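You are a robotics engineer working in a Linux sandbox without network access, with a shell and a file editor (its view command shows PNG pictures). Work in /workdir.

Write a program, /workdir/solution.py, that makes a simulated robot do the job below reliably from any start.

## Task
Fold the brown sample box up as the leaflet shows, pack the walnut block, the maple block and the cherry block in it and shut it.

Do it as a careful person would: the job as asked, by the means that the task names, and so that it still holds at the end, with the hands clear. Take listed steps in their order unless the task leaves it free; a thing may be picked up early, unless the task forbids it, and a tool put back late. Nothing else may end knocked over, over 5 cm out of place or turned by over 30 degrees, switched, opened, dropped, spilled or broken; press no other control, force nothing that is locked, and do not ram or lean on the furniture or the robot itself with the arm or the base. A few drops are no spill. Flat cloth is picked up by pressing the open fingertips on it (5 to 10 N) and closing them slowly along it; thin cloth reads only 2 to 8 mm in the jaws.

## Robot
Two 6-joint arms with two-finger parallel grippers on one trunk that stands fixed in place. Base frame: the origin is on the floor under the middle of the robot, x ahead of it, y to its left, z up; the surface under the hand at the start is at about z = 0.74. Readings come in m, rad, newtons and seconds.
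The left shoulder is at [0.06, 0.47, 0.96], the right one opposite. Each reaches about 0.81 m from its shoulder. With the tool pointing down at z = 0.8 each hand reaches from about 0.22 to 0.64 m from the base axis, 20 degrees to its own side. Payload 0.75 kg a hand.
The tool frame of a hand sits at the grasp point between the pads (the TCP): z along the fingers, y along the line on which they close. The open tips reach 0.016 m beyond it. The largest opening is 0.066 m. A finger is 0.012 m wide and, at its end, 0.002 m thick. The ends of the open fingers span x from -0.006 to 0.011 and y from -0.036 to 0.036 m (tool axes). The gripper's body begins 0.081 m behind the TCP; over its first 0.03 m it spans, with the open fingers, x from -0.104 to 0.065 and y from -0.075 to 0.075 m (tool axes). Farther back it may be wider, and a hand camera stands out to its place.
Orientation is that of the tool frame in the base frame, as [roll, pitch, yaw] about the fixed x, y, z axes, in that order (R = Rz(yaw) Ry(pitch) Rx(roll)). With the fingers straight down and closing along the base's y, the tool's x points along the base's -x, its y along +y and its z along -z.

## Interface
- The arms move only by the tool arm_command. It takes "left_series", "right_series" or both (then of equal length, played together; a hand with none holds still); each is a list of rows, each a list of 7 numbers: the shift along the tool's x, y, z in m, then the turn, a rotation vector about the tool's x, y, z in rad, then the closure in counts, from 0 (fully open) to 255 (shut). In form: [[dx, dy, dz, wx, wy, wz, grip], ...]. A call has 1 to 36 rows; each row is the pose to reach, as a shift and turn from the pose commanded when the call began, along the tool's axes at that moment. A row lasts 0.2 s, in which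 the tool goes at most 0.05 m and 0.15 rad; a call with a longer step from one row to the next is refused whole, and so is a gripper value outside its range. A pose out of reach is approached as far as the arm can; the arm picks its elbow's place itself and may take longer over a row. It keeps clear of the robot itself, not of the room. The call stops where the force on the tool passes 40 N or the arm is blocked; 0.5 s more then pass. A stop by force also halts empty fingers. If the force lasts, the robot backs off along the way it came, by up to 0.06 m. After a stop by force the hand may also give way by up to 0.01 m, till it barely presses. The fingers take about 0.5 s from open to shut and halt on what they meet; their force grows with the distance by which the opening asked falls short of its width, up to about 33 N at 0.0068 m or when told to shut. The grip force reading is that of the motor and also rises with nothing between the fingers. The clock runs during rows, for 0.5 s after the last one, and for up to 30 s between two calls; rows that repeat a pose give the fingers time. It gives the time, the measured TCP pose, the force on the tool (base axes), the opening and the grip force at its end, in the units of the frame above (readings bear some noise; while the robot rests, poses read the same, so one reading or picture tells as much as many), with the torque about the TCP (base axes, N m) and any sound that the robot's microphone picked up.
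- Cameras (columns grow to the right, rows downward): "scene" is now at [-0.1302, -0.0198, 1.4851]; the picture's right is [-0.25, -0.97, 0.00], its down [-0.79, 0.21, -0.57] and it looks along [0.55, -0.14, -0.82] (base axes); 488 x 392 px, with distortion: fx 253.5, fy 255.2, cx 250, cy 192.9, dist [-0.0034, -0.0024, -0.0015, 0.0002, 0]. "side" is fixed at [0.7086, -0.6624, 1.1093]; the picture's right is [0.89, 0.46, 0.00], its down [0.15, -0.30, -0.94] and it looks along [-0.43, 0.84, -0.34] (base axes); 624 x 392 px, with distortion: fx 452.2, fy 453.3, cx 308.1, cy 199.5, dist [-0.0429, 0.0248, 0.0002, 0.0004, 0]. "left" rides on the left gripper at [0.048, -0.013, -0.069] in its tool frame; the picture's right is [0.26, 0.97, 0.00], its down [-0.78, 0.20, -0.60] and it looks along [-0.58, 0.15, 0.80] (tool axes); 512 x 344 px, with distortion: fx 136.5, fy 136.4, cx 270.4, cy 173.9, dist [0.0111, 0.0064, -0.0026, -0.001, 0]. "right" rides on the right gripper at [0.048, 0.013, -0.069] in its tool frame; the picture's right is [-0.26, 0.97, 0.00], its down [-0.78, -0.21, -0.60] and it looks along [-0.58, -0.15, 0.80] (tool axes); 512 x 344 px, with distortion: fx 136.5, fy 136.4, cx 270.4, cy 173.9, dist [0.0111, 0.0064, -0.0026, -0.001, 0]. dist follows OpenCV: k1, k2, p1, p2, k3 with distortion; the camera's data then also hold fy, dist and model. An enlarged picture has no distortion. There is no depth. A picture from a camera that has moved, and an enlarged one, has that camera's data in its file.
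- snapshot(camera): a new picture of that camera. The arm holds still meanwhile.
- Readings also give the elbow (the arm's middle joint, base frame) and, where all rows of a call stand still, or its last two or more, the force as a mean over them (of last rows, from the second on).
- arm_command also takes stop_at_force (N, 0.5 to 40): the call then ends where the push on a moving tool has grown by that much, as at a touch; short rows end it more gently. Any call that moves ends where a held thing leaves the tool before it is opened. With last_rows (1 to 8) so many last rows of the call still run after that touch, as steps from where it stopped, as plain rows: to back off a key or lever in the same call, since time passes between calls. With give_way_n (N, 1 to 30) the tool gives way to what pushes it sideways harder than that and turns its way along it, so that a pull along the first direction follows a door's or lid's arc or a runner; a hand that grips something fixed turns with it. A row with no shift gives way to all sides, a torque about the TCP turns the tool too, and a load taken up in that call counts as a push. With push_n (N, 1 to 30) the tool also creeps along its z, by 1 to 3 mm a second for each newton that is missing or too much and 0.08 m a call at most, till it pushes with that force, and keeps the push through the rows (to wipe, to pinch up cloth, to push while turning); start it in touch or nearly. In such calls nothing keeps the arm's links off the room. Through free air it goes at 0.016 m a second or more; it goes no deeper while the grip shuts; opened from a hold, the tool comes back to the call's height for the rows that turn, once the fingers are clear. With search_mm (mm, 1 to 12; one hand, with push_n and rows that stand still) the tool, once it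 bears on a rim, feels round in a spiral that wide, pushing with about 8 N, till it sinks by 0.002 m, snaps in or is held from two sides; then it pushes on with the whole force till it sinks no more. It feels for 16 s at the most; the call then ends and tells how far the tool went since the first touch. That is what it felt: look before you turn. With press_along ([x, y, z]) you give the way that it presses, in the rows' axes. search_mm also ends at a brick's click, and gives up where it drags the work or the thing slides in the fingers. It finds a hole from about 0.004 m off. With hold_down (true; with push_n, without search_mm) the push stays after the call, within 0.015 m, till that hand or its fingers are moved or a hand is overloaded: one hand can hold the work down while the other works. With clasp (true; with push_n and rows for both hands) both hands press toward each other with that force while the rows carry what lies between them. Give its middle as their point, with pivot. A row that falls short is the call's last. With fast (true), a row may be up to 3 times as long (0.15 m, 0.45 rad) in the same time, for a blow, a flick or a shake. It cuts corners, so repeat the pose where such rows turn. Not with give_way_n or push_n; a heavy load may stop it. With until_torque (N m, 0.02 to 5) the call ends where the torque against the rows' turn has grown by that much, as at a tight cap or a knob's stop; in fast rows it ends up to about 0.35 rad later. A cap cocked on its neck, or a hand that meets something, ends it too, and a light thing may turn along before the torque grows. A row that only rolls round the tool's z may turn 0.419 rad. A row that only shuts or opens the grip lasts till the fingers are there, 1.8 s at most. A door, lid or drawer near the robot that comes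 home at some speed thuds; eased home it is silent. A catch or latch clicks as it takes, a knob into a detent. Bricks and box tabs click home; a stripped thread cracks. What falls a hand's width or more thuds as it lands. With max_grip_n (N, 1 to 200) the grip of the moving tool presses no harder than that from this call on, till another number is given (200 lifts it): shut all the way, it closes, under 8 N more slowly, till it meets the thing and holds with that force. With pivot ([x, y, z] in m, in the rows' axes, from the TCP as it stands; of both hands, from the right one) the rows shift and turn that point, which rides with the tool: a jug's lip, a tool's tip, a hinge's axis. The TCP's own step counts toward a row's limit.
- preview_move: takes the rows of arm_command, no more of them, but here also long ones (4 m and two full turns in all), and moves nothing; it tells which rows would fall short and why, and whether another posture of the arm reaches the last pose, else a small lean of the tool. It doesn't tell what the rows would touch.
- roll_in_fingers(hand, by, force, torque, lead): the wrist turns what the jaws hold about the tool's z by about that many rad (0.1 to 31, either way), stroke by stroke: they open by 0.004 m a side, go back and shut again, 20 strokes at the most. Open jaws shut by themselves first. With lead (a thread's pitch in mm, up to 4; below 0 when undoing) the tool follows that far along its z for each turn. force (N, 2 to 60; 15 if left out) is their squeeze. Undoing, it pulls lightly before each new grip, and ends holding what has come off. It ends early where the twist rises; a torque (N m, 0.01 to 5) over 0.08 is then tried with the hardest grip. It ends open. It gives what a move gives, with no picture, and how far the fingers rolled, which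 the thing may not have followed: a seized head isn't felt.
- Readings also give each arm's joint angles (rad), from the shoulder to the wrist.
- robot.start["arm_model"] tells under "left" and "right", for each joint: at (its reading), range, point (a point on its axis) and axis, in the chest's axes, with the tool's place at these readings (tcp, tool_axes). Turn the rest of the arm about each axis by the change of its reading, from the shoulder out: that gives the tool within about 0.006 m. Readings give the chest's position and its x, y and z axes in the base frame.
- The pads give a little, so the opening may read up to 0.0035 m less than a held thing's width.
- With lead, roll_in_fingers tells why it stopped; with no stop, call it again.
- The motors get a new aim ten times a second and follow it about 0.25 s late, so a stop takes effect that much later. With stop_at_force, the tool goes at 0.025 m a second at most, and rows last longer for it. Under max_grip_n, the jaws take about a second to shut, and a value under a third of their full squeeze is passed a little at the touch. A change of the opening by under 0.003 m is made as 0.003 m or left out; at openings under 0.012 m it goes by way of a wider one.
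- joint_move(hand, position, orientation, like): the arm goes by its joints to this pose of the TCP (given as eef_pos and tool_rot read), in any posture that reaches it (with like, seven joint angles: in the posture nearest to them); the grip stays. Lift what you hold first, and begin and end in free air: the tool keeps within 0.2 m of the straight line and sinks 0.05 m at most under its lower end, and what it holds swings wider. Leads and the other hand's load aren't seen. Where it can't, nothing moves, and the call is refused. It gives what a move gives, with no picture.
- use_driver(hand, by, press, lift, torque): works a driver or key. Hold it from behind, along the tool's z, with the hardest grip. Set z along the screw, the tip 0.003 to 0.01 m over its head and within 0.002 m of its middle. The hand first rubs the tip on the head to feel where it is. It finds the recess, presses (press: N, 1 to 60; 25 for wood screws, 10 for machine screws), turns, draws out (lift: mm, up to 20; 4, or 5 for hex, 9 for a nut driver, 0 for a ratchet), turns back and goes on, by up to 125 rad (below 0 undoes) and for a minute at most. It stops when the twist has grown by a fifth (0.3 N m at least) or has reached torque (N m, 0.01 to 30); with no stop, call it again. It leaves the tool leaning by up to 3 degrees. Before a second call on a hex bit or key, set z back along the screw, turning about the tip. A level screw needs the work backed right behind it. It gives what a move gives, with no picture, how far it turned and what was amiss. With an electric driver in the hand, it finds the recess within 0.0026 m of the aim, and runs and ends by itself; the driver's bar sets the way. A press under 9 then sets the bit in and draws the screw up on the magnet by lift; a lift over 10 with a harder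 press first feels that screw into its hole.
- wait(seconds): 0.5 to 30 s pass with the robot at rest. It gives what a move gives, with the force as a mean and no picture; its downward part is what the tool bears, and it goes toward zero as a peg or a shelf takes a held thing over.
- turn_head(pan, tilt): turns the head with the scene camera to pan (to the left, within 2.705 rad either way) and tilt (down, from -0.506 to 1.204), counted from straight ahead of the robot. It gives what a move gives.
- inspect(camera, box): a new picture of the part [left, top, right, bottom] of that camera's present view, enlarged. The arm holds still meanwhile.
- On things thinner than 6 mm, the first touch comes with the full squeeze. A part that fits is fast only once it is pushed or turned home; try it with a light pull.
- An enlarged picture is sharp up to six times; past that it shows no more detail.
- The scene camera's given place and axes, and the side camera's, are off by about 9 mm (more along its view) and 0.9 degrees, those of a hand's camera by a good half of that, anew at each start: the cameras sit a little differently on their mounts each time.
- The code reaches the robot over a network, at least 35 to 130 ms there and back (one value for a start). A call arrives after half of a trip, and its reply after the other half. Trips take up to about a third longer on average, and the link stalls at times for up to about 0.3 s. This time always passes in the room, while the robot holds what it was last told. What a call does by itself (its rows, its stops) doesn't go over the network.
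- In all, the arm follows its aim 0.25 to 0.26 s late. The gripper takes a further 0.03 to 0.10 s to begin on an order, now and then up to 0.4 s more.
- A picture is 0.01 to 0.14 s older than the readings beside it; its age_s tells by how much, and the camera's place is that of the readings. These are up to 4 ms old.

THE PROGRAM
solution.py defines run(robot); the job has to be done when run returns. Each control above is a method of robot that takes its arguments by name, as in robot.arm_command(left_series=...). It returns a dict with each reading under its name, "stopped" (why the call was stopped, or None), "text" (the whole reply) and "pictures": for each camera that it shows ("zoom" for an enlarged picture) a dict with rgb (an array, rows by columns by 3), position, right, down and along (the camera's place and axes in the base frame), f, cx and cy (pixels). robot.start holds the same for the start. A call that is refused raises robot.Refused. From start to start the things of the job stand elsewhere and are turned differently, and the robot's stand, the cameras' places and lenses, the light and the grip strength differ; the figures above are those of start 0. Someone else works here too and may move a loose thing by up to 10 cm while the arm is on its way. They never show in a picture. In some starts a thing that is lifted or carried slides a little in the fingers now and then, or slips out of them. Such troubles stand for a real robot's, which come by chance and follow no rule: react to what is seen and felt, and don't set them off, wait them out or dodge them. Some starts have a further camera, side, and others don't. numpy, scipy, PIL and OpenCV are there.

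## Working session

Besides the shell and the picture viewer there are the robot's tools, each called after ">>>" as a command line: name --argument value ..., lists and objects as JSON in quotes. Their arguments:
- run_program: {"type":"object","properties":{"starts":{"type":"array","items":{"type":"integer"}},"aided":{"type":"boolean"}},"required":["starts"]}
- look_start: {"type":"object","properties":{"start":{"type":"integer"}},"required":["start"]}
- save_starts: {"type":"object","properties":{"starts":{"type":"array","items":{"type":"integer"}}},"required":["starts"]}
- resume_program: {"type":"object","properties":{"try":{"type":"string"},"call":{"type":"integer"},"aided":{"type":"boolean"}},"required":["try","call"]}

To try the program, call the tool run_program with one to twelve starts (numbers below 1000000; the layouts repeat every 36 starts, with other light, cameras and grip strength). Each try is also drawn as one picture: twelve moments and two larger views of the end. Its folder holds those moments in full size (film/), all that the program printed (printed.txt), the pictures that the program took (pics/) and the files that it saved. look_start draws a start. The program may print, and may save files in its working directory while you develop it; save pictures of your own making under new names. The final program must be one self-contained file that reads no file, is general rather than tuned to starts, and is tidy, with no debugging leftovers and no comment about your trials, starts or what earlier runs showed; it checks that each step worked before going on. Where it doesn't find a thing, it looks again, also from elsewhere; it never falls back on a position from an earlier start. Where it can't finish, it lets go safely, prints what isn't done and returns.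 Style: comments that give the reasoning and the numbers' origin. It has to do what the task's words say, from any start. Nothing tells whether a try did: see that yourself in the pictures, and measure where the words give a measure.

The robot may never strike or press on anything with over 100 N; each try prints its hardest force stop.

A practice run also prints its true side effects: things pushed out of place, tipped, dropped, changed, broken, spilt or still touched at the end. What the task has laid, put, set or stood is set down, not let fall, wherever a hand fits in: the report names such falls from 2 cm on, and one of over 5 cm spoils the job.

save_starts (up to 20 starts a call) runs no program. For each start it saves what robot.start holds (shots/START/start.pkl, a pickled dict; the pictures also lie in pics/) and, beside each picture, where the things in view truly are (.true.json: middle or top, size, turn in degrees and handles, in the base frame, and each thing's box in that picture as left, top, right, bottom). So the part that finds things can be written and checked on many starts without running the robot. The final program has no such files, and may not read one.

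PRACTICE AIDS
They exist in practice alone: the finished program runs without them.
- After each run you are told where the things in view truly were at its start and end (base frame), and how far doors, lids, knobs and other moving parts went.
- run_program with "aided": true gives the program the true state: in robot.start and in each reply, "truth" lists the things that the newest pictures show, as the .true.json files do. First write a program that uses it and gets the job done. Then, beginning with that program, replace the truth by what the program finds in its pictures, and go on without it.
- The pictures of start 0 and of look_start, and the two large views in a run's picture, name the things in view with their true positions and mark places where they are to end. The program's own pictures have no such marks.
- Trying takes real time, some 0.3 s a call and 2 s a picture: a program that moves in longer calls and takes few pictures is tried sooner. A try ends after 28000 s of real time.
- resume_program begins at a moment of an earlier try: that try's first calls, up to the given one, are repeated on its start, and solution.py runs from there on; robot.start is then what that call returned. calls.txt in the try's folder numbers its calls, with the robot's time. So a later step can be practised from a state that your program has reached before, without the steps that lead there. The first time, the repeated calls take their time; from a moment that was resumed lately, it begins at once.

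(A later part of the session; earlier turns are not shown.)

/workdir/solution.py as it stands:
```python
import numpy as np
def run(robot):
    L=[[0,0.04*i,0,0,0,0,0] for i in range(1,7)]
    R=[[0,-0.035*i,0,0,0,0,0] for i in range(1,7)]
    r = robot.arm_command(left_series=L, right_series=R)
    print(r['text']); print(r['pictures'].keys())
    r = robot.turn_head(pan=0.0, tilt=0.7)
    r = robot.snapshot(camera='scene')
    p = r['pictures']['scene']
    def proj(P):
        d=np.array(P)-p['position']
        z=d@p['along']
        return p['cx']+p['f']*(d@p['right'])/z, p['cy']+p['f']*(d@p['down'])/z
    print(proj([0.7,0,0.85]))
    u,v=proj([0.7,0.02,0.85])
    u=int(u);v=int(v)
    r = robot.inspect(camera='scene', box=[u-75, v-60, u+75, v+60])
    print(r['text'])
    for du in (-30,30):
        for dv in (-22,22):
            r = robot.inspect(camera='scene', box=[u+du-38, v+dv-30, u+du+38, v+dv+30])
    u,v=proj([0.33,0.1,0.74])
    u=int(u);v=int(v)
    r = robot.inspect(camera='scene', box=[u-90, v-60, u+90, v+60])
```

View /workdir/m.png

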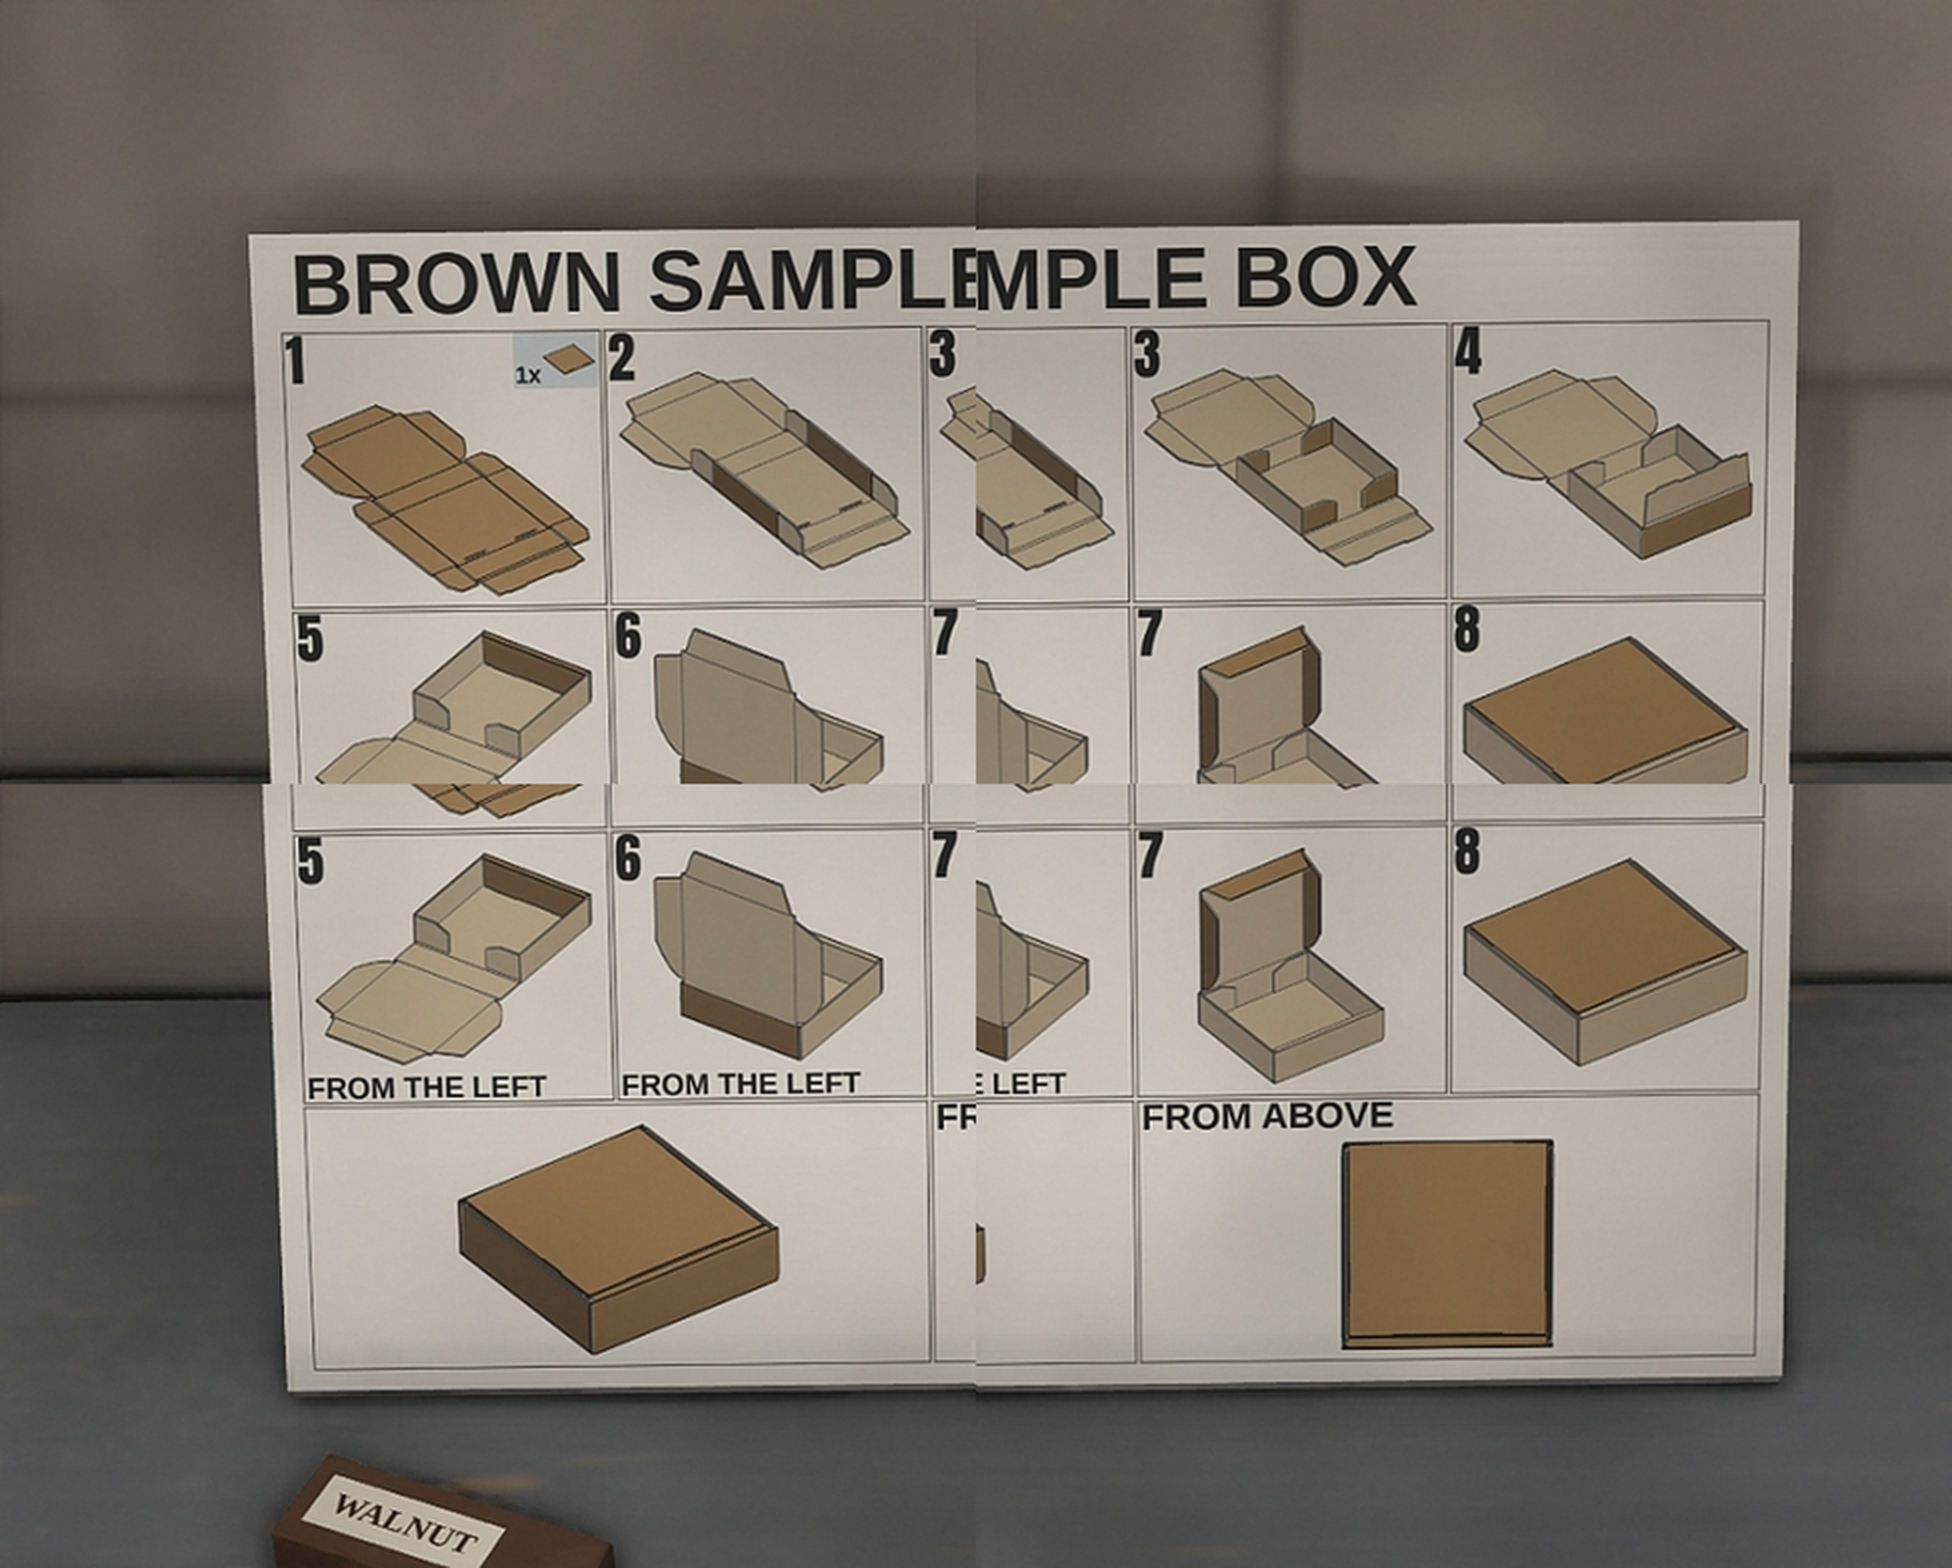

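View /workdir/m2.png

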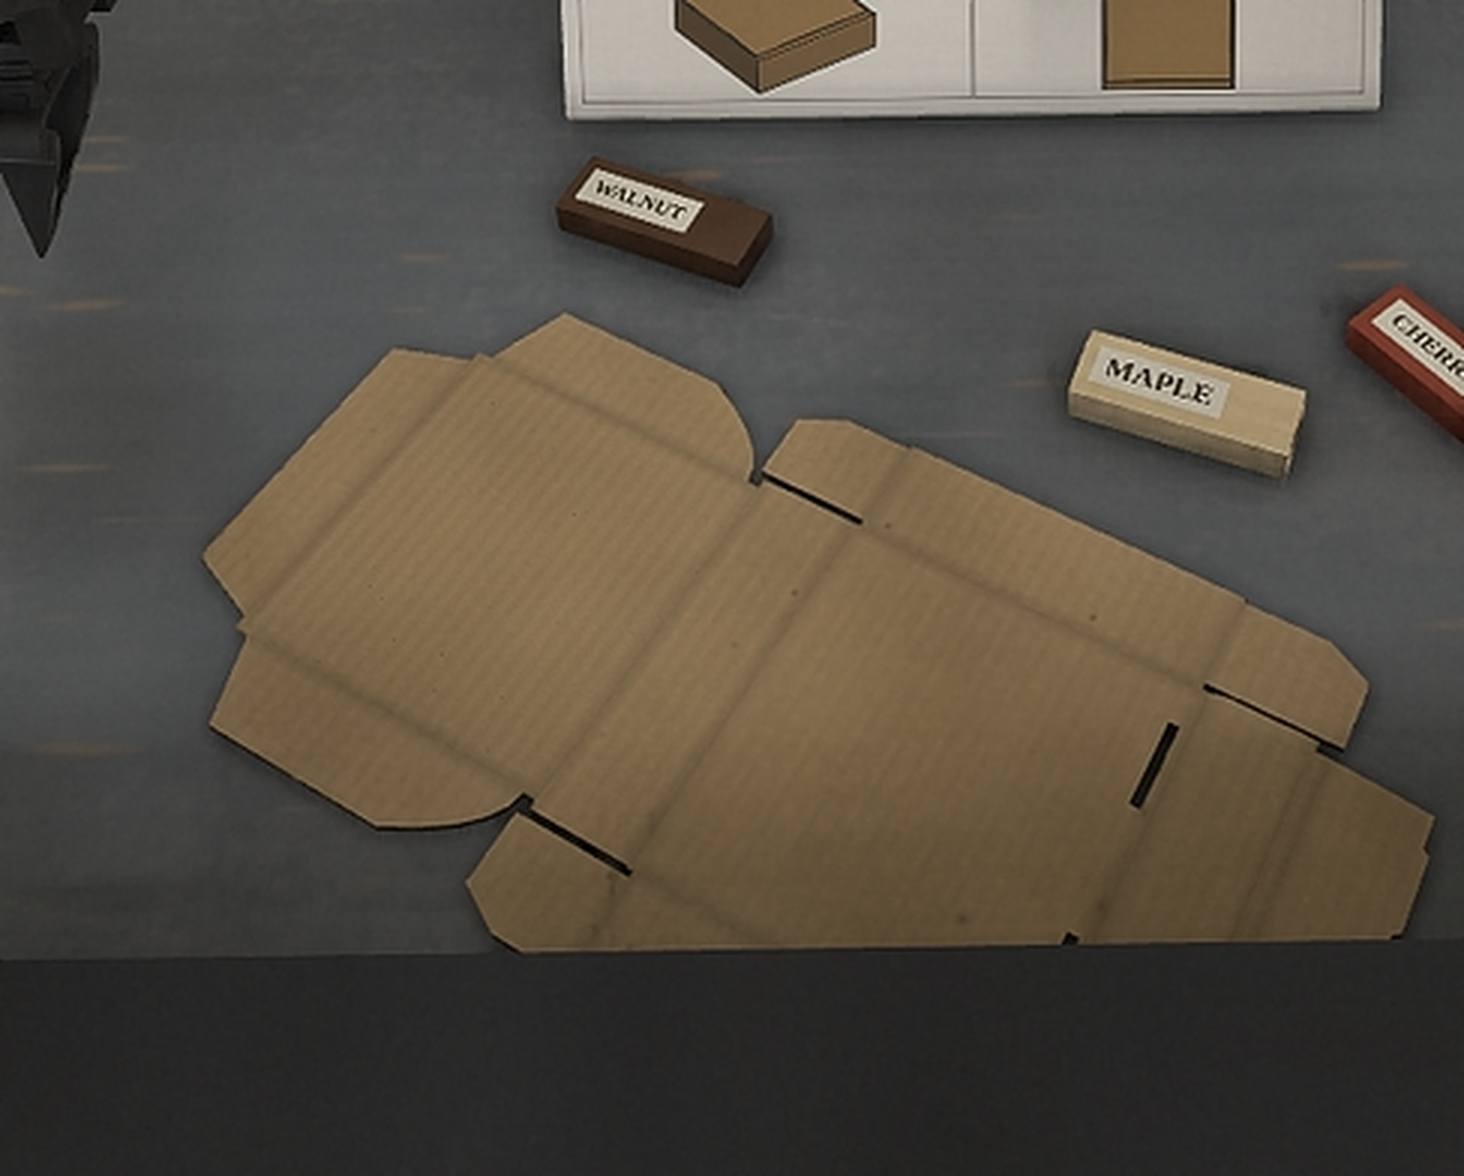

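```bash
cd /workdir; python3 - <<'EOF'
import json,glob,pickle,numpy as np
for s in range(12):
    th={}
    for f in glob.glob(f'shots/{s}/pics/*.true.json'):
        for t in json.load(open(f))['things']: th[t['name']]=t
    b=th['brown sample box']
    d=pickle.load(open(f'shots/{s}/start.pkl','rb'))
    print(s,b['centre'],b['size'],b['yaw'], th['brown sample box inside']['size'], 'chest',d['chest position'], 'scene',d['pictures']['scene']['position'], d['pictures']['scene']['f'], d['pictures']['left']['f'], list(d['pictures']))
    print('    ',[(k[:6],th[k]['centre'][:2],th[k]['yaw'],th[k]['size']) for k in th if 'block' in k], [k for k in th if 'block' not in k and 'brown' not in k])
    if s in (0,1,3,5):
        a=np.radians(b['yaw']);R=np.array([[np.cos(a),-np.sin(a),0],[np.sin(a),np.cos(a),0],[0,0,1]])
        c=np.array(b['centre'])
        for k,t in th.items():
            if 'pivot' in t:
                f=lambda p:np.round((np.array(p)-c)@R*1000,1)
                print('       ',k[17:].ljust(16),'c',f(t['centre']),'piv',f(t['pivot']),'ax',np.round(np.array(t['axis'])@R,1),t['shut_open'],[f(h) for h in t.get('handles',[])])
EOF
```

```text
0 [0.28, 0.019, 0.741] [0.163, 0.163, 0.003] -29.0 [0.136, 0.126] chest [-0.0002, -0.0, 0.96] scene [-0.1302 -0.0198  1.4851] 253.5 136.5 ['scene', 'right', 'left', 'side']
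     [('walnut', [0.555, 0.149], -113.0, [0.1, 0.036, 0.018]), ('maple ', [0.445, -0.095], -111.0, [0.1, 0.036, 0.018]), ('cherry', [0.454, -0.217], -141.0, [0.1, 0.036, 0.018])] []
        back wall        c [ -0.4 103.8   0. ] piv [-0.8 81.9  0. ] ax [1. 0. 0.] [90.0, 0.0] []
        right back ear   c [103.4 104.2   0. ] piv [104.1  78.3   0. ] ax [1. 0. 0.] [90.0, 0.0] [array([ 98.6, 123.3,   0. ])]
        lid              c [ -1.5 202.7   0. ] piv [ -0.5 126.7   0. ] ax [1. 0. 0.] [90.0, 0.0] []
        left back ear    c [-105.1  103.     0. ] piv [-105.8   77.4    0. ] ax [1. 0. 0.] [90.0, 0.0] [array([-95.2, 122.2,   0. ])]
        right lid wing   c [ 92.9 205.8   0. ] piv [ 76.  203.3   0. ] ax [ 0. -1.  0.] [90.0, 0.0] [array([104.9, 217.1,   0. ])]
        right side       c [103.8   0.4   0. ] piv [81.   0.3  0. ] ax [ 0. -1.  0.] [90.0, 0.0] []
        left lid wing    c [-95.6 205.4   0. ] piv [-78.  202.6   0. ] ax [-0.  1.  0.] [90.0, 0.0] [array([-107.2,  216.1,    0. ])]
        left side        c [-104.7   -0.9    0. ] piv [-81.9  -0.8   0. ] ax [-0.  1.  0.] [90.0, 0.0] []
        right front ear  c [ 103.9 -107.     0. ] piv [104.9 -77.9   0. ] ax [-1. -0.  0.] [90.0, 0.0] [array([  99.9, -128.7,    0. ])]
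        lid flap         c [ -1.5 297.6   0. ] piv [ -1.6 279.2   0. ] ax [1. 0. 0.] [90.0, 0.0] [array([ -1.9, 308.8,   0. ])]
        front wall       c [  -0.5 -104.3    0. ] piv [ -0.1 -82.4   0. ] ax [-1. -0.  0.] [90.0, 0.0] []
1 [0.334, -0.082, 0.741] [0.163, 0.163, 0.003] 2.0 [0.136, 0.126] chest [-0.0002, 0.0, 0.9599] scene [-0.1163  0.0021  1.5007] 225.6 136.5 ['scene', 'right', 'left', 'side']
     [('walnut', [0.494, 0.182], 78.0, [0.1, 0.036, 0.018]), ('maple ', [0.54, -0.078], 50.0, [0.1, 0.036, 0.018]), ('cherry', [0.526, -0.229], 152.0, [0.1, 0.036, 0.018])] []
        back wall        c [ -0.4 104.1   0. ] piv [-0.2 81.1  0. ] ax [ 1. -0.  0.] [90.0, 0.0] []
        lid              c [1.000e-01 2.031e+02 0.000e+00] piv [  0.4 126.1   0. ] ax [ 1. -0.  0.] [90.0, 0.0] []
        right back ear   c [103.7 103.4   0. ] piv [104.8  77.4   0. ] ax [ 1. -0.  0.] [90.0, 0.0] [array([ 99.3, 122.6,   0. ])]
        right lid wing   c [ 94.2 205.8   0. ] piv [ 77.1 202.4   0. ] ax [-0. -1.  0.] [90.0, 0.0] [array([106.6, 215.4,   0. ])]
        left lid wing    c [-93.9 206.4   0. ] piv [-77.  202.8   0. ] ax [0. 1. 0.] [90.0, 0.0] [array([-105.5,  215.8,    0. ])]
        left back ear    c [-104.4  103.7    0. ] piv [-105.4   77.7    0. ] ax [ 1. -0.  0.] [90.0, 0.0] [array([-94.8, 122.4,   0. ])]
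        lid flap         c [  0.4 297.2   0. ] piv [  0.7 279.1   0. ] ax [ 1. -0.  0.] [90.0, 0.0] [array([  0.8, 308.2,   0. ])]
        right side       c [104.   -0.6   0. ] piv [81.  -0.8  0. ] ax [-0. -1.  0.] [90.0, 0.0] []
        left side        c [-104.1   -0.4    0. ] piv [-82.1  -0.1   0. ] ax [0. 1. 0.] [90.0, 0.0] []
        front wall       c [  -0.7 -105.     0. ] piv [ -0.9 -82.    0. ] ax [-1.  0.  0.] [90.0, 0.0] []
        wall top         c [  -0.5 -130.1    0. ] piv [  -0.4 -127.1    0. ] ax [-1.  0.  0.] [90.0, 0.0] []
2 [0.291, 0.064, 0.741] [0.163, 0.163, 0.003] -10.0 [0.136, 0.126] chest [-0.0003, 0.0, 0.9601] scene [-0.1188 -0.0125  1.498 ] 196.1 136.5 ['scene', 'right', 'left', 'side']
     [('walnut', [0.483, 0.154], 69.0, [0.1, 0.036, 0.018]), ('maple ', [0.591, 0.263], -83.0, [0.1, 0.036, 0.018]), ('cherry', [0.485, -0.045], 130.0, [0.1, 0.036, 0.018])] []
3 [0.311, -0.057, 0.741] [0.163, 0.163, 0.003] -2.0 [0.136, 0.126] chest [0.0, 0.0001, 0.96] scene [-0.1357 -0.0024  1.4768] 258.0 136.5 ['scene', 'right', 'left', 'side']
     [('walnut', [0.584, 0.267], -34.0, [0.1, 0.036, 0.018]), ('maple ', [0.503, 0.118], 54.0, [0.1, 0.036, 0.018]), ('cherry', [0.529, -0.192], -130.0, [0.1, 0.036, 0.018])] []
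        front wall       c [   0.6 -104.     0. ] piv [ -0.2 -81.1   0. ] ax [-1. -0.  0.] [90.0, 0.0] []
        wall top         c [   0.5 -130.1    0. ] piv [   0.4 -126.1    0. ] ax [-1. -0.  0.] [90.0, 0.0] []
        right front ear  c [ 104.8 -106.4    0. ] piv [104.8 -77.4   0. ] ax [-1. -0.  0.] [90.0, 0.0] [array([ 100.5, -128.6,    0. ])]
        right side       c [104.    0.6   0. ] piv [81.   0.8  0. ] ax [ 0. -1.  0.] [90.0, 0.0] []
        inner wall       c [   0.4 -156.1    0. ] piv [   0.6 -133.1    0. ] ax [-1. -0.  0.] [90.0, 0.0] [array([   0.9, -170.1,    0. ])]
        lid              c [ -1.1 203.1   0. ] piv [ -1.4 127.    0. ] ax [1. 0. 0.] [90.0, 0.0] []
        back wall        c [ -0.6 104.    0. ] piv [-0.9 82.   0. ] ax [1. 0. 0.] [90.0, 0.0] []
        left front ear   c [-103.3 -107.7    0. ] piv [-104.3  -78.7    0. ] ax [-1. -0.  0.] [90.0, 0.0] [array([ -94.5, -129.4,    0. ])]
        left side        c [-104.    -0.6    0. ] piv [-82.   -0.9   0. ] ax [-0.  1.  0.] [90.0, 0.0] []
        right lid wing   c [ 92.9 206.4   0. ] piv [ 75.9 203.8   0. ] ax [ 0. -1.  0.] [90.0, 0.0] [array([104.5, 216.8,   0. ])]
        right back ear   c [103.4 104.7   0. ] piv [104.3  78.7   0. ] ax [1. 0. 0.] [90.0, 0.0] [array([ 98.7, 123.5,   0. ])]
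4 [0.264, -0.061, 0.741] [0.163, 0.163, 0.003] -15.0 [0.136, 0.126] chest [-0.0, -0.0001, 0.96] scene [-0.1337 -0.0107  1.4794] 247.7 136.5 ['scene', 'right', 'left', 'side']
     [('walnut', [0.512, 0.217], 42.0, [0.1, 0.036, 0.018]), ('maple ', [0.496, 0.022], 152.0, [0.1, 0.036, 0.018]), ('cherry', [0.481, -0.134], 167.0, [0.1, 0.036, 0.018])] []
5 [0.329, 0.026, 0.741] [0.163, 0.163, 0.003] 23.0 [0.136, 0.126] chest [0.0, -0.0001, 0.96] scene [-0.1251  0.0162  1.49  ] 258.0 136.5 ['scene', 'right', 'left', 'side']
     [('walnut', [0.564, 0.159], -75.0, [0.1, 0.036, 0.018]), ('maple ', [0.552, 0.032], -17.0, [0.1, 0.036, 0.018]), ('cherry', [0.608, -0.079], -91.0, [0.1, 0.036, 0.018])] []
        left front ear   c [-103.1 -107.2    0. ] piv [-104.   -78.6    0. ] ax [-1. -0.  0.] [90.0, 0.0] [array([ -94.1, -129.5,    0. ])]
        inner wall       c [   1.2 -155.9    0. ] piv [   1.1 -133.     0. ] ax [-1. -0.  0.] [90.0, 0.0] [array([   2. , -169.2,    0. ])]
        wall top         c [   1.4 -129.9    0. ] piv [   0.7 -126.3    0. ] ax [-1. -0.  0.] [90.0, 0.0] []
        front wall       c [   1.5 -103.9    0. ] piv [  1.1 -81.9   0. ] ax [-1. -0.  0.] [90.0, 0.0] []
        left side        c [-103.5   -0.6    0. ] piv [-81.5  -0.2   0. ] ax [-0.  1.  0.] [90.0, 0.0] []
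        right front ear  c [ 105.1 -105.5    0. ] piv [105.2 -77.2   0. ] ax [-1. -0.  0.] [90.0, 0.0] [array([ 101.2, -127.7,    0. ])]
        back wall        c [ -0.2 104.4   0. ] piv [-0.2 81.5  0. ] ax [1. 0. 0.] [90.0, 0.0] []
        left back ear    c [-104.1  102.8    0. ] piv [-105.2   77.2    0. ] ax [1. 0. 0.] [90.0, 0.0] [array([-95.9, 122.2,   0. ])]
        lid              c [ -1.5 203.8   0. ] piv [ -0.7 126.3   0. ] ax [1. 0. 0.] [90.0, 0.0] []
        left lid wing    c [-95.3 205.6   0. ] piv [-78.  202.6   0. ] ax [-0.  1.  0.] [90.0, 0.0] [array([-107.1,  216. ,    0. ])]
        right side       c [104.8   1.2   0. ] piv [81.9  1.1  0. ] ax [ 0. -1.  0.] [90.0, 0.0] []
6 [0.304, 0.015, 0.741] [0.163, 0.163, 0.003] -20.0 [0.136, 0.126] chest [-0.0002, 0.0001, 0.9598] scene [-0.1344  0.0172  1.48  ] 249.8 136.5 ['scene', 'right', 'left', 'side']
     [('walnut', [0.526, 0.192], 70.0, [0.1, 0.036, 0.018]), ('maple ', [0.524, 0.056], -168.0, [0.1, 0.036, 0.018]), ('cherry', [0.576, -0.135], -18.0, [0.1, 0.036, 0.018])] []
7 [0.33, 0.088, 0.741] [0.163, 0.163, 0.003] 9.0 [0.136, 0.126] chest [-0.0, -0.0, 0.9601] scene [-0.1219  0.0133  1.4936] 219.8 136.5 ['scene', 'right', 'left', 'side']
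     [('walnut', [0.491, 0.333], -2.0, [0.1, 0.036, 0.018]), ('maple ', [0.527, 0.207], -79.0, [0.1, 0.036, 0.018]), ('cherry', [0.539, 0.007], -150.0, [0.1, 0.036, 0.018])] []
8 [0.295, -0.061, 0.741] [0.163, 0.163, 0.003] 22.0 [0.136, 0.126] chest [-0.0001, -0.0001, 0.96] scene [-1.3800e-01 -1.2000e-03  1.4749e+00] 247.7 136.5 ['scene', 'right', 'left', 'side']
     [('walnut', [0.485, 0.214], 110.0, [0.1, 0.036, 0.018]), ('maple ', [0.535, 0.028], -162.0, [0.1, 0.036, 0.018]), ('cherry', [0.531, -0.069], 8.0, [0.1, 0.036, 0.018])] []
9 [0.314, 0.177, 0.741] [0.163, 0.163, 0.003] 17.0 [0.136, 0.126] chest [-0.0, -0.0001, 0.9601] scene [-0.1409  0.0235  1.4758] 256.4 136.5 ['scene', 'right', 'left', 'side']
     [('walnut', [0.529, 0.312], 109.0, [0.1, 0.036, 0.018]), ('maple ', [0.514, 0.168], -90.0, [0.1, 0.036, 0.018]), ('cherry', [0.512, -0.017], 89.0, [0.1, 0.036, 0.018])] []
10 [0.298, 0.118, 0.741] [0.163, 0.163, 0.003] 10.0 [0.136, 0.126] chest [0.0, -0.0001, 0.9599] scene [-0.1321  0.0028  1.4805] 208.3 136.5 ['scene', 'right', 'left', 'side']
     [('walnut', [0.491, 0.189], 42.0, [0.1, 0.036, 0.018]), ('maple ', [0.522, 0.017], 81.0, [0.1, 0.036, 0.018]), ('cherry', [0.469, -0.121], 111.0, [0.1, 0.036, 0.018])] []
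11 [0.344, 0.081, 0.741] [0.163, 0.163, 0.003] -6.0 [0.136, 0.126] chest [0.0001, 0.0001, 0.9598] scene [-0.135  -0.0017  1.4775] 194.5 136.5 ['scene', 'right', 'left', 'side']
     [('walnut', [0.532, 0.178], -61.0, [0.1, 0.036, 0.018]), ('maple ', [0.558, 0.007], -42.0, [0.1, 0.036, 0.018]), ('cherry', [0.516, -0.171], 30.0, [0.1, 0.036, 0.018])] []
```

View /workdir/runs/003_start0/film.png

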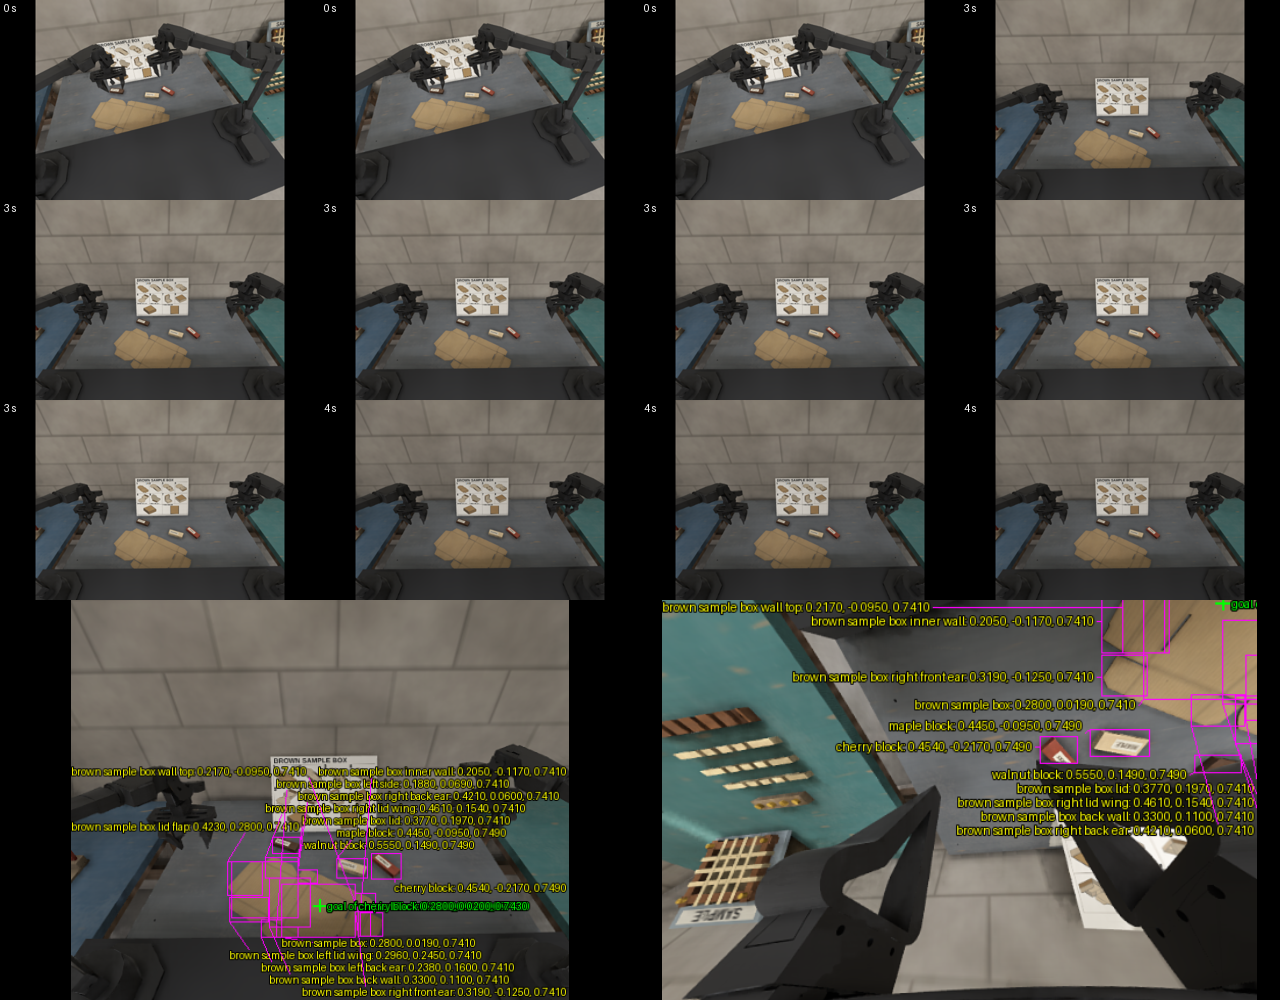

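```bash
cd /workdir; python3 - <<'EOF'
from PIL import Image
import json
ims=[Image.open(f'/workdir/shots/{i}/pics/000_side.png') for i in range(12)]
for i in range(12): 
    j=json.load(open(f'/workdir/shots/{i}/pics/000_side.json'));print(j['position'],j['along'],j['f'])
w,h=624,392
M=Image.new('RGB',(w*3,h*3))
for i,im in enumerate(ims[1:10]): M.paste(im,((i%3)*w,(i//3)*h))
M.save('/workdir/m.png')
EOF
ls runs/003_start0/film; python3 -c "
from PIL import Image
print(Image.open('/workdir/runs/003_start0/film/05_3s.png').size)"
```

```text
[0.7086, -0.6624, 1.1093] [-0.4312, 0.8376, -0.3353] 452.2
[0.1283, -0.7631, 1.1493] [0.2837, 0.8884, -0.3608] 500.9
[0.1175, -0.6875, 1.1878] [0.3899, 0.8391, -0.3793] 500.9
[0.3485, 0.8123, 1.1995] [0.0334, -0.909, -0.4155] 500.9
[0.675, 1.0857, 1.0956] [-0.2801, -0.9379, -0.2047] 500.9
[0.1249, -0.6775, 1.1998] [0.4063, 0.8179, -0.4075] 500.9
[0.2357, -0.7309, 1.1288] [0.1481, 0.9354, -0.321] 500.9
[0.1525, -0.5505, 1.1971] [0.3373, 0.8357, -0.4334] 481.0
[0.2548, -0.7407, 1.2457] [0.0943, 0.8771, -0.4709] 484.8
[0.5562, -0.5329, 1.1538] [-0.2526, 0.8783, -0.4059] 484.8
[0.5336, 0.9374, 1.112] [-0.2359, -0.926, -0.2948] 500.9
[0.1961, 0.8964, 1.0387] [0.2159, -0.9488, -0.2306] 485.3
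00_0s.png
01_0s.png
02_0s.png
03_3s.png
04_3s.png
05_3s.png
06_3s.png
07_3s.png
08_3s.png
09_4s.png
10_4s.png
11_4s.png
(640, 400)
```

View /workdir/m.png

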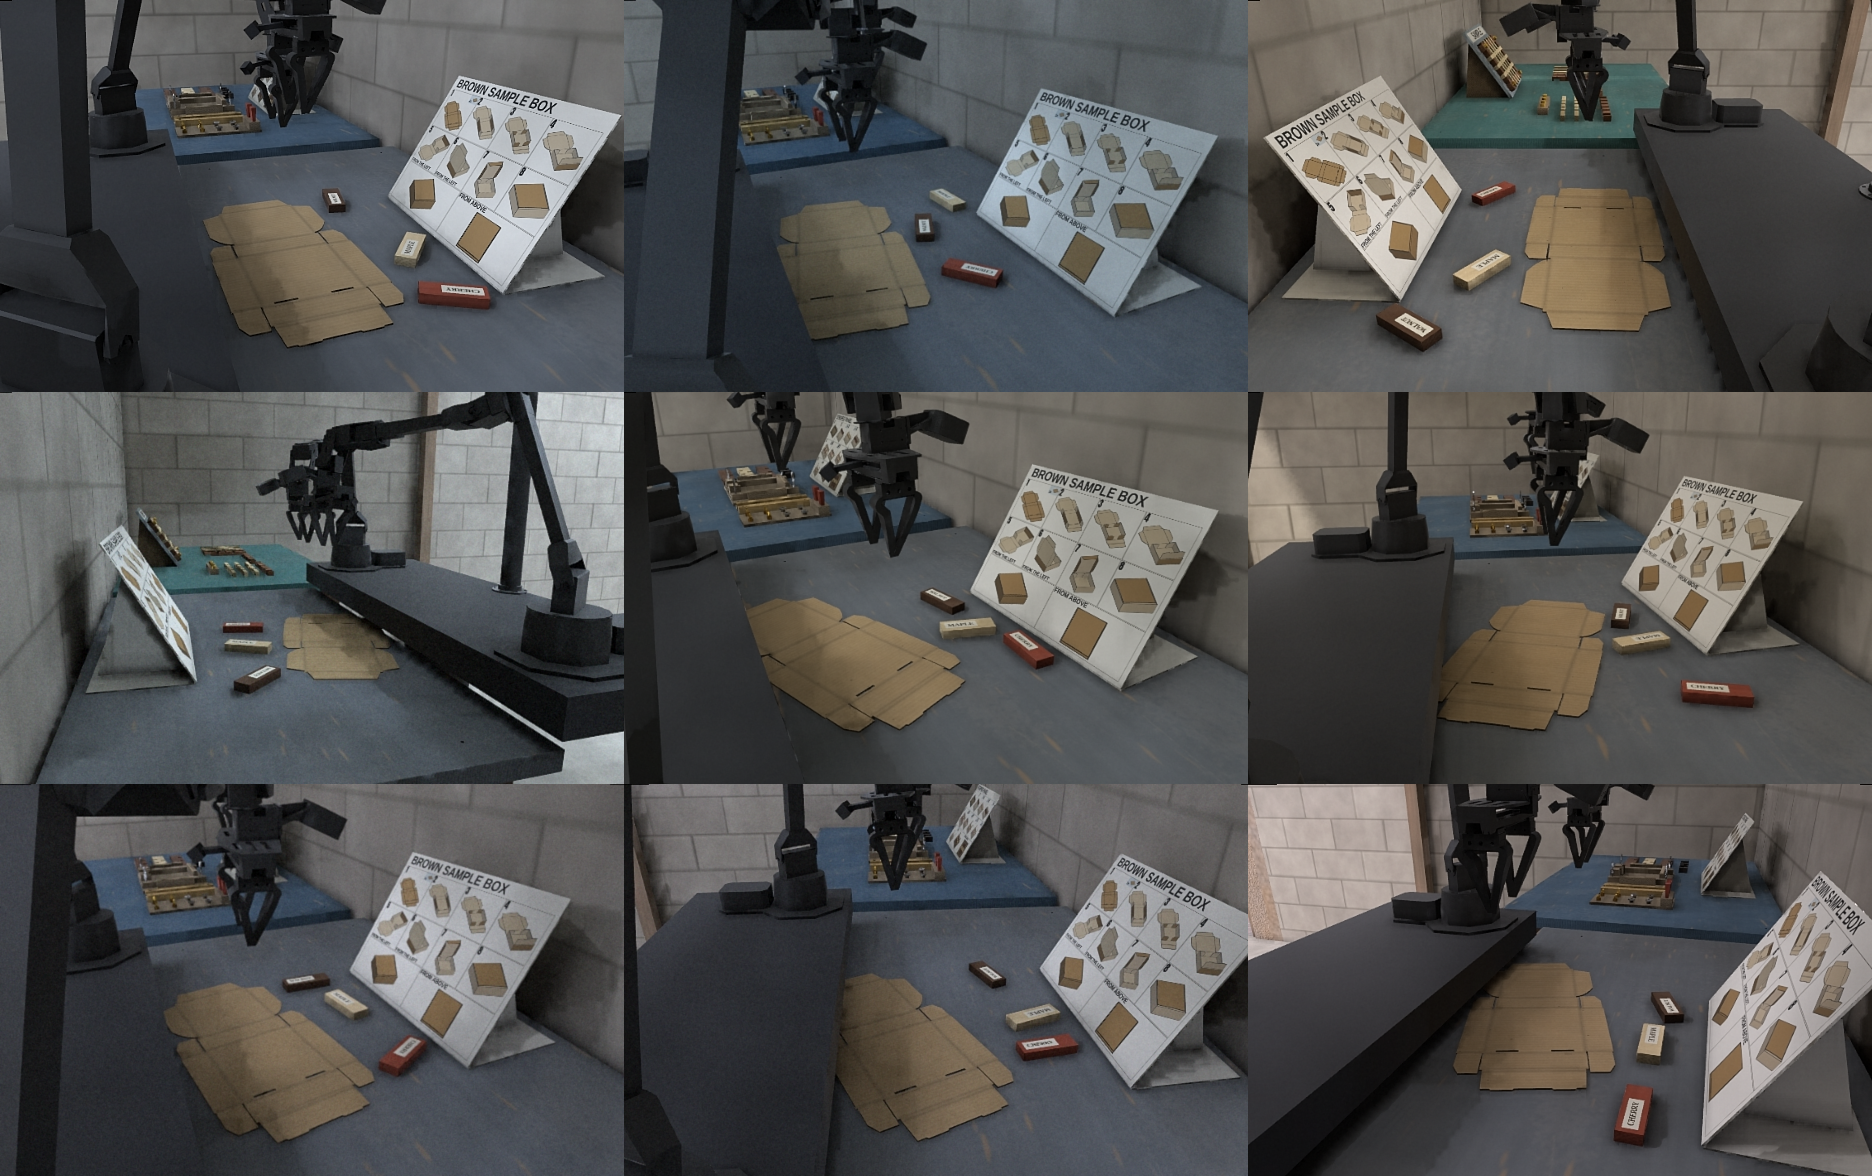

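```bash
mkdir -p /workdir/dev && cd /workdir && cat > dev/base0.py <<'EOF'
import numpy as np, pickle, time
from scipy.spatial.transform import Rotation as Rot
np.set_printoptions(precision=4, suppress=True, linewidth=160)

def pose(p, R):
    T=np.eye(4); T[:3,:3]=R; T[:3,3]=p; return T
def rotv(v): return Rot.from_rotvec(v).as_matrix()
def vrot(R): return Rot.from_matrix(R).as_rotvec()
def unit(v):
    v=np.asarray(v,float); return v/np.linalg.norm(v)
def frame(z, y):
    z=unit(z); y=np.asarray(y,float); y=unit(y-z*(y@z))
    return np.column_stack([np.cross(y,z),y,z])
DOWN=frame([0,0,-1],[0,1,0])
def between(A,B,s):
    return pose(A[:3,3]*(1-s)+B[:3,3]*s, A[:3,:3]@rotv(s*vrot(A[:3,:3].T@B[:3,:3])))
class Rig:
    def __init__(s, robot):
        s.robot=robot; s.r=robot.start; s.log=[]
        s.cmd={h:s.meas(h) for h in ('left','right')}
        s.grip={'left':0,'right':0}
    def meas(s,h):
        return pose(s.r[h+'_eef_pos'], Rot.from_euler('xyz',s.r[h+'_tool_rot']).as_matrix())
    def rec(s,kind,r,**kw):
        s.log.append(dict(kind=kind,r=r,cmd={h:T.copy() for h,T in s.cmd.items()},**kw))
    def go(s, left=None, right=None, step=0.03, turn=0.12, gl=None, gr=None, hold=0, **kw):
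        paths={}
        for h,W in (('left',left),('right',right)):
            if W is None: continue
            if isinstance(W,np.ndarray): W=[W]
            P=[];A=s.cmd[h]
            for B in W:
                n=max(1,int(np.ceil(max(np.linalg.norm(B[:3,3]-A[:3,3])/step,np.linalg.norm(vrot(A[:3,:3].T@B[:3,:3]))/turn)-1e-6)))
                P+=[between(A,B,(i+1)/n) for i in range(n)]; A=B
            paths[h]=P
        if gl is not None: s.grip['left']=gl; paths.setdefault('left',[s.cmd['left']])
        if gr is not None: s.grip['right']=gr; paths.setdefault('right',[s.cmd['right']])
        n=max(len(P) for P in paths.values())+hold
        for h in paths: paths[h]+= [paths[h][-1]]*(n-len(paths[h]))
        for i in range(0,n,36):
            a={}
            for h,P in paths.items():
                I=np.linalg.inv(s.cmd[h])
                a[h+'_series']=[[float(x) for x in (*(I@T)[:3,3],*vrot((I@T)[:3,:3]))]+[int(s.grip[h])] for T in P[i:i+36]]
            s.r=s.robot.arm_command(**a,**kw)
            for h,P in paths.items(): s.cmd[h]=P[i:i+36][-1]
            s.rec('move',s.r)
            if s.r['stopped']:
                print('STOPPED',s.r['stopped']); break
        return s.r
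    def show(s,h,tag=''):
        M=s.meas(h);C=s.cmd[h]
        print(tag,h,'pos',M[:3,3],'err mm',np.round((M-C)[:3,3]*1000,1),'deg',np.round(np.degrees(vrot(M[:3,:3]@C[:3,:3].T)),1),'F',s.r[h+'_ft_force'],'w',s.r[h+'_gripper_width'])
    def pic(s,cam,box=None,tag=''):
        r=s.robot.snapshot(camera=cam) if box is None else s.robot.inspect(camera=cam,box=[int(x) for x in box])
        s.rec('pic',r,cam=cam,box=box,tag=tag,state={k:v for k,v in s.r.items() if k!='pictures'})
        return r
    def save(s,name='log.pkl'):
        pickle.dump(dict(start=s.robot.start,log=s.log),open(name,'wb'))
def proj(p,P):
    d=np.array(P)-p['position']; z=d@p['along']
    return np.array([p['cx']+p['f']*(d@p['right'])/z, p['cy']+p.get('fy',p['f'])*(d@p['down'])/z]).T
def truth(r):
    t=r['truth']
    if isinstance(t,dict): t=t['things']
    return {x['name'].replace('brown sample box ',''):x for x in t}
EOF
cat dev/base0.py > solution.py; cat >> solution.py <<'EOF'
def run(robot):
    g=Rig(robot)
    th=truth(robot.start); b=th['brown sample box']
    a=np.radians(b['yaw']); B=pose(b['centre'],rotv([0,0,a]))
    g.go(left=pose([0.3,0.42,1.05],DOWN),right=pose([0.3,-0.42,1.05],DOWN))
    g.show('left');g.show('right')
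    r=robot.turn_head(pan=0.0,tilt=1.0); print(r.keys())
    r=g.pic('scene'); print(r.keys()); p=r['pictures']['scene']
    for y in (-0.1,0.07,0.24):
        u,v=proj(p,(B@[0,y,0,1])[:3])
        r=g.pic('scene',[u-44,v-35,u+44,v+35],'tile')
    print({k:v for k,v in r['pictures']['zoom'].items() if k!='rgb'})
    # hand camera over the blank
    for h,sg in (('left',1),('right',-1)):
        for (x,y,z,tilt,yaw) in ((0.36,0.05,0.9,0,0),(0.36,-0.1,0.85,0,0),(0.40,0.0,0.8,0,0),(0.36,0.0,0.8,0.5,0),(0.34,0.0,0.8,0.5,1.57),(0.34,0.0,0.8,0.5,-1.57),(0.34,0.1,0.8,0.9,0),(0.34,0.1,0.8,0.0,-1.57)):
            R=rotv([-sg*tilt,0,0])@rotv([0,0,sg*yaw])@DOWN
            g.go(**{h:pose([x,sg*y,z],R)})
            g.show(h)
            g.pic(h,None,'hand')
            g.pic(h,[270-128,40,270+128,212],'handzoom')
        g.go(**{h:pose([0.3,sg*0.42,1.05],DOWN)})
    g.save()
EOF
```

```text
(no output)
```

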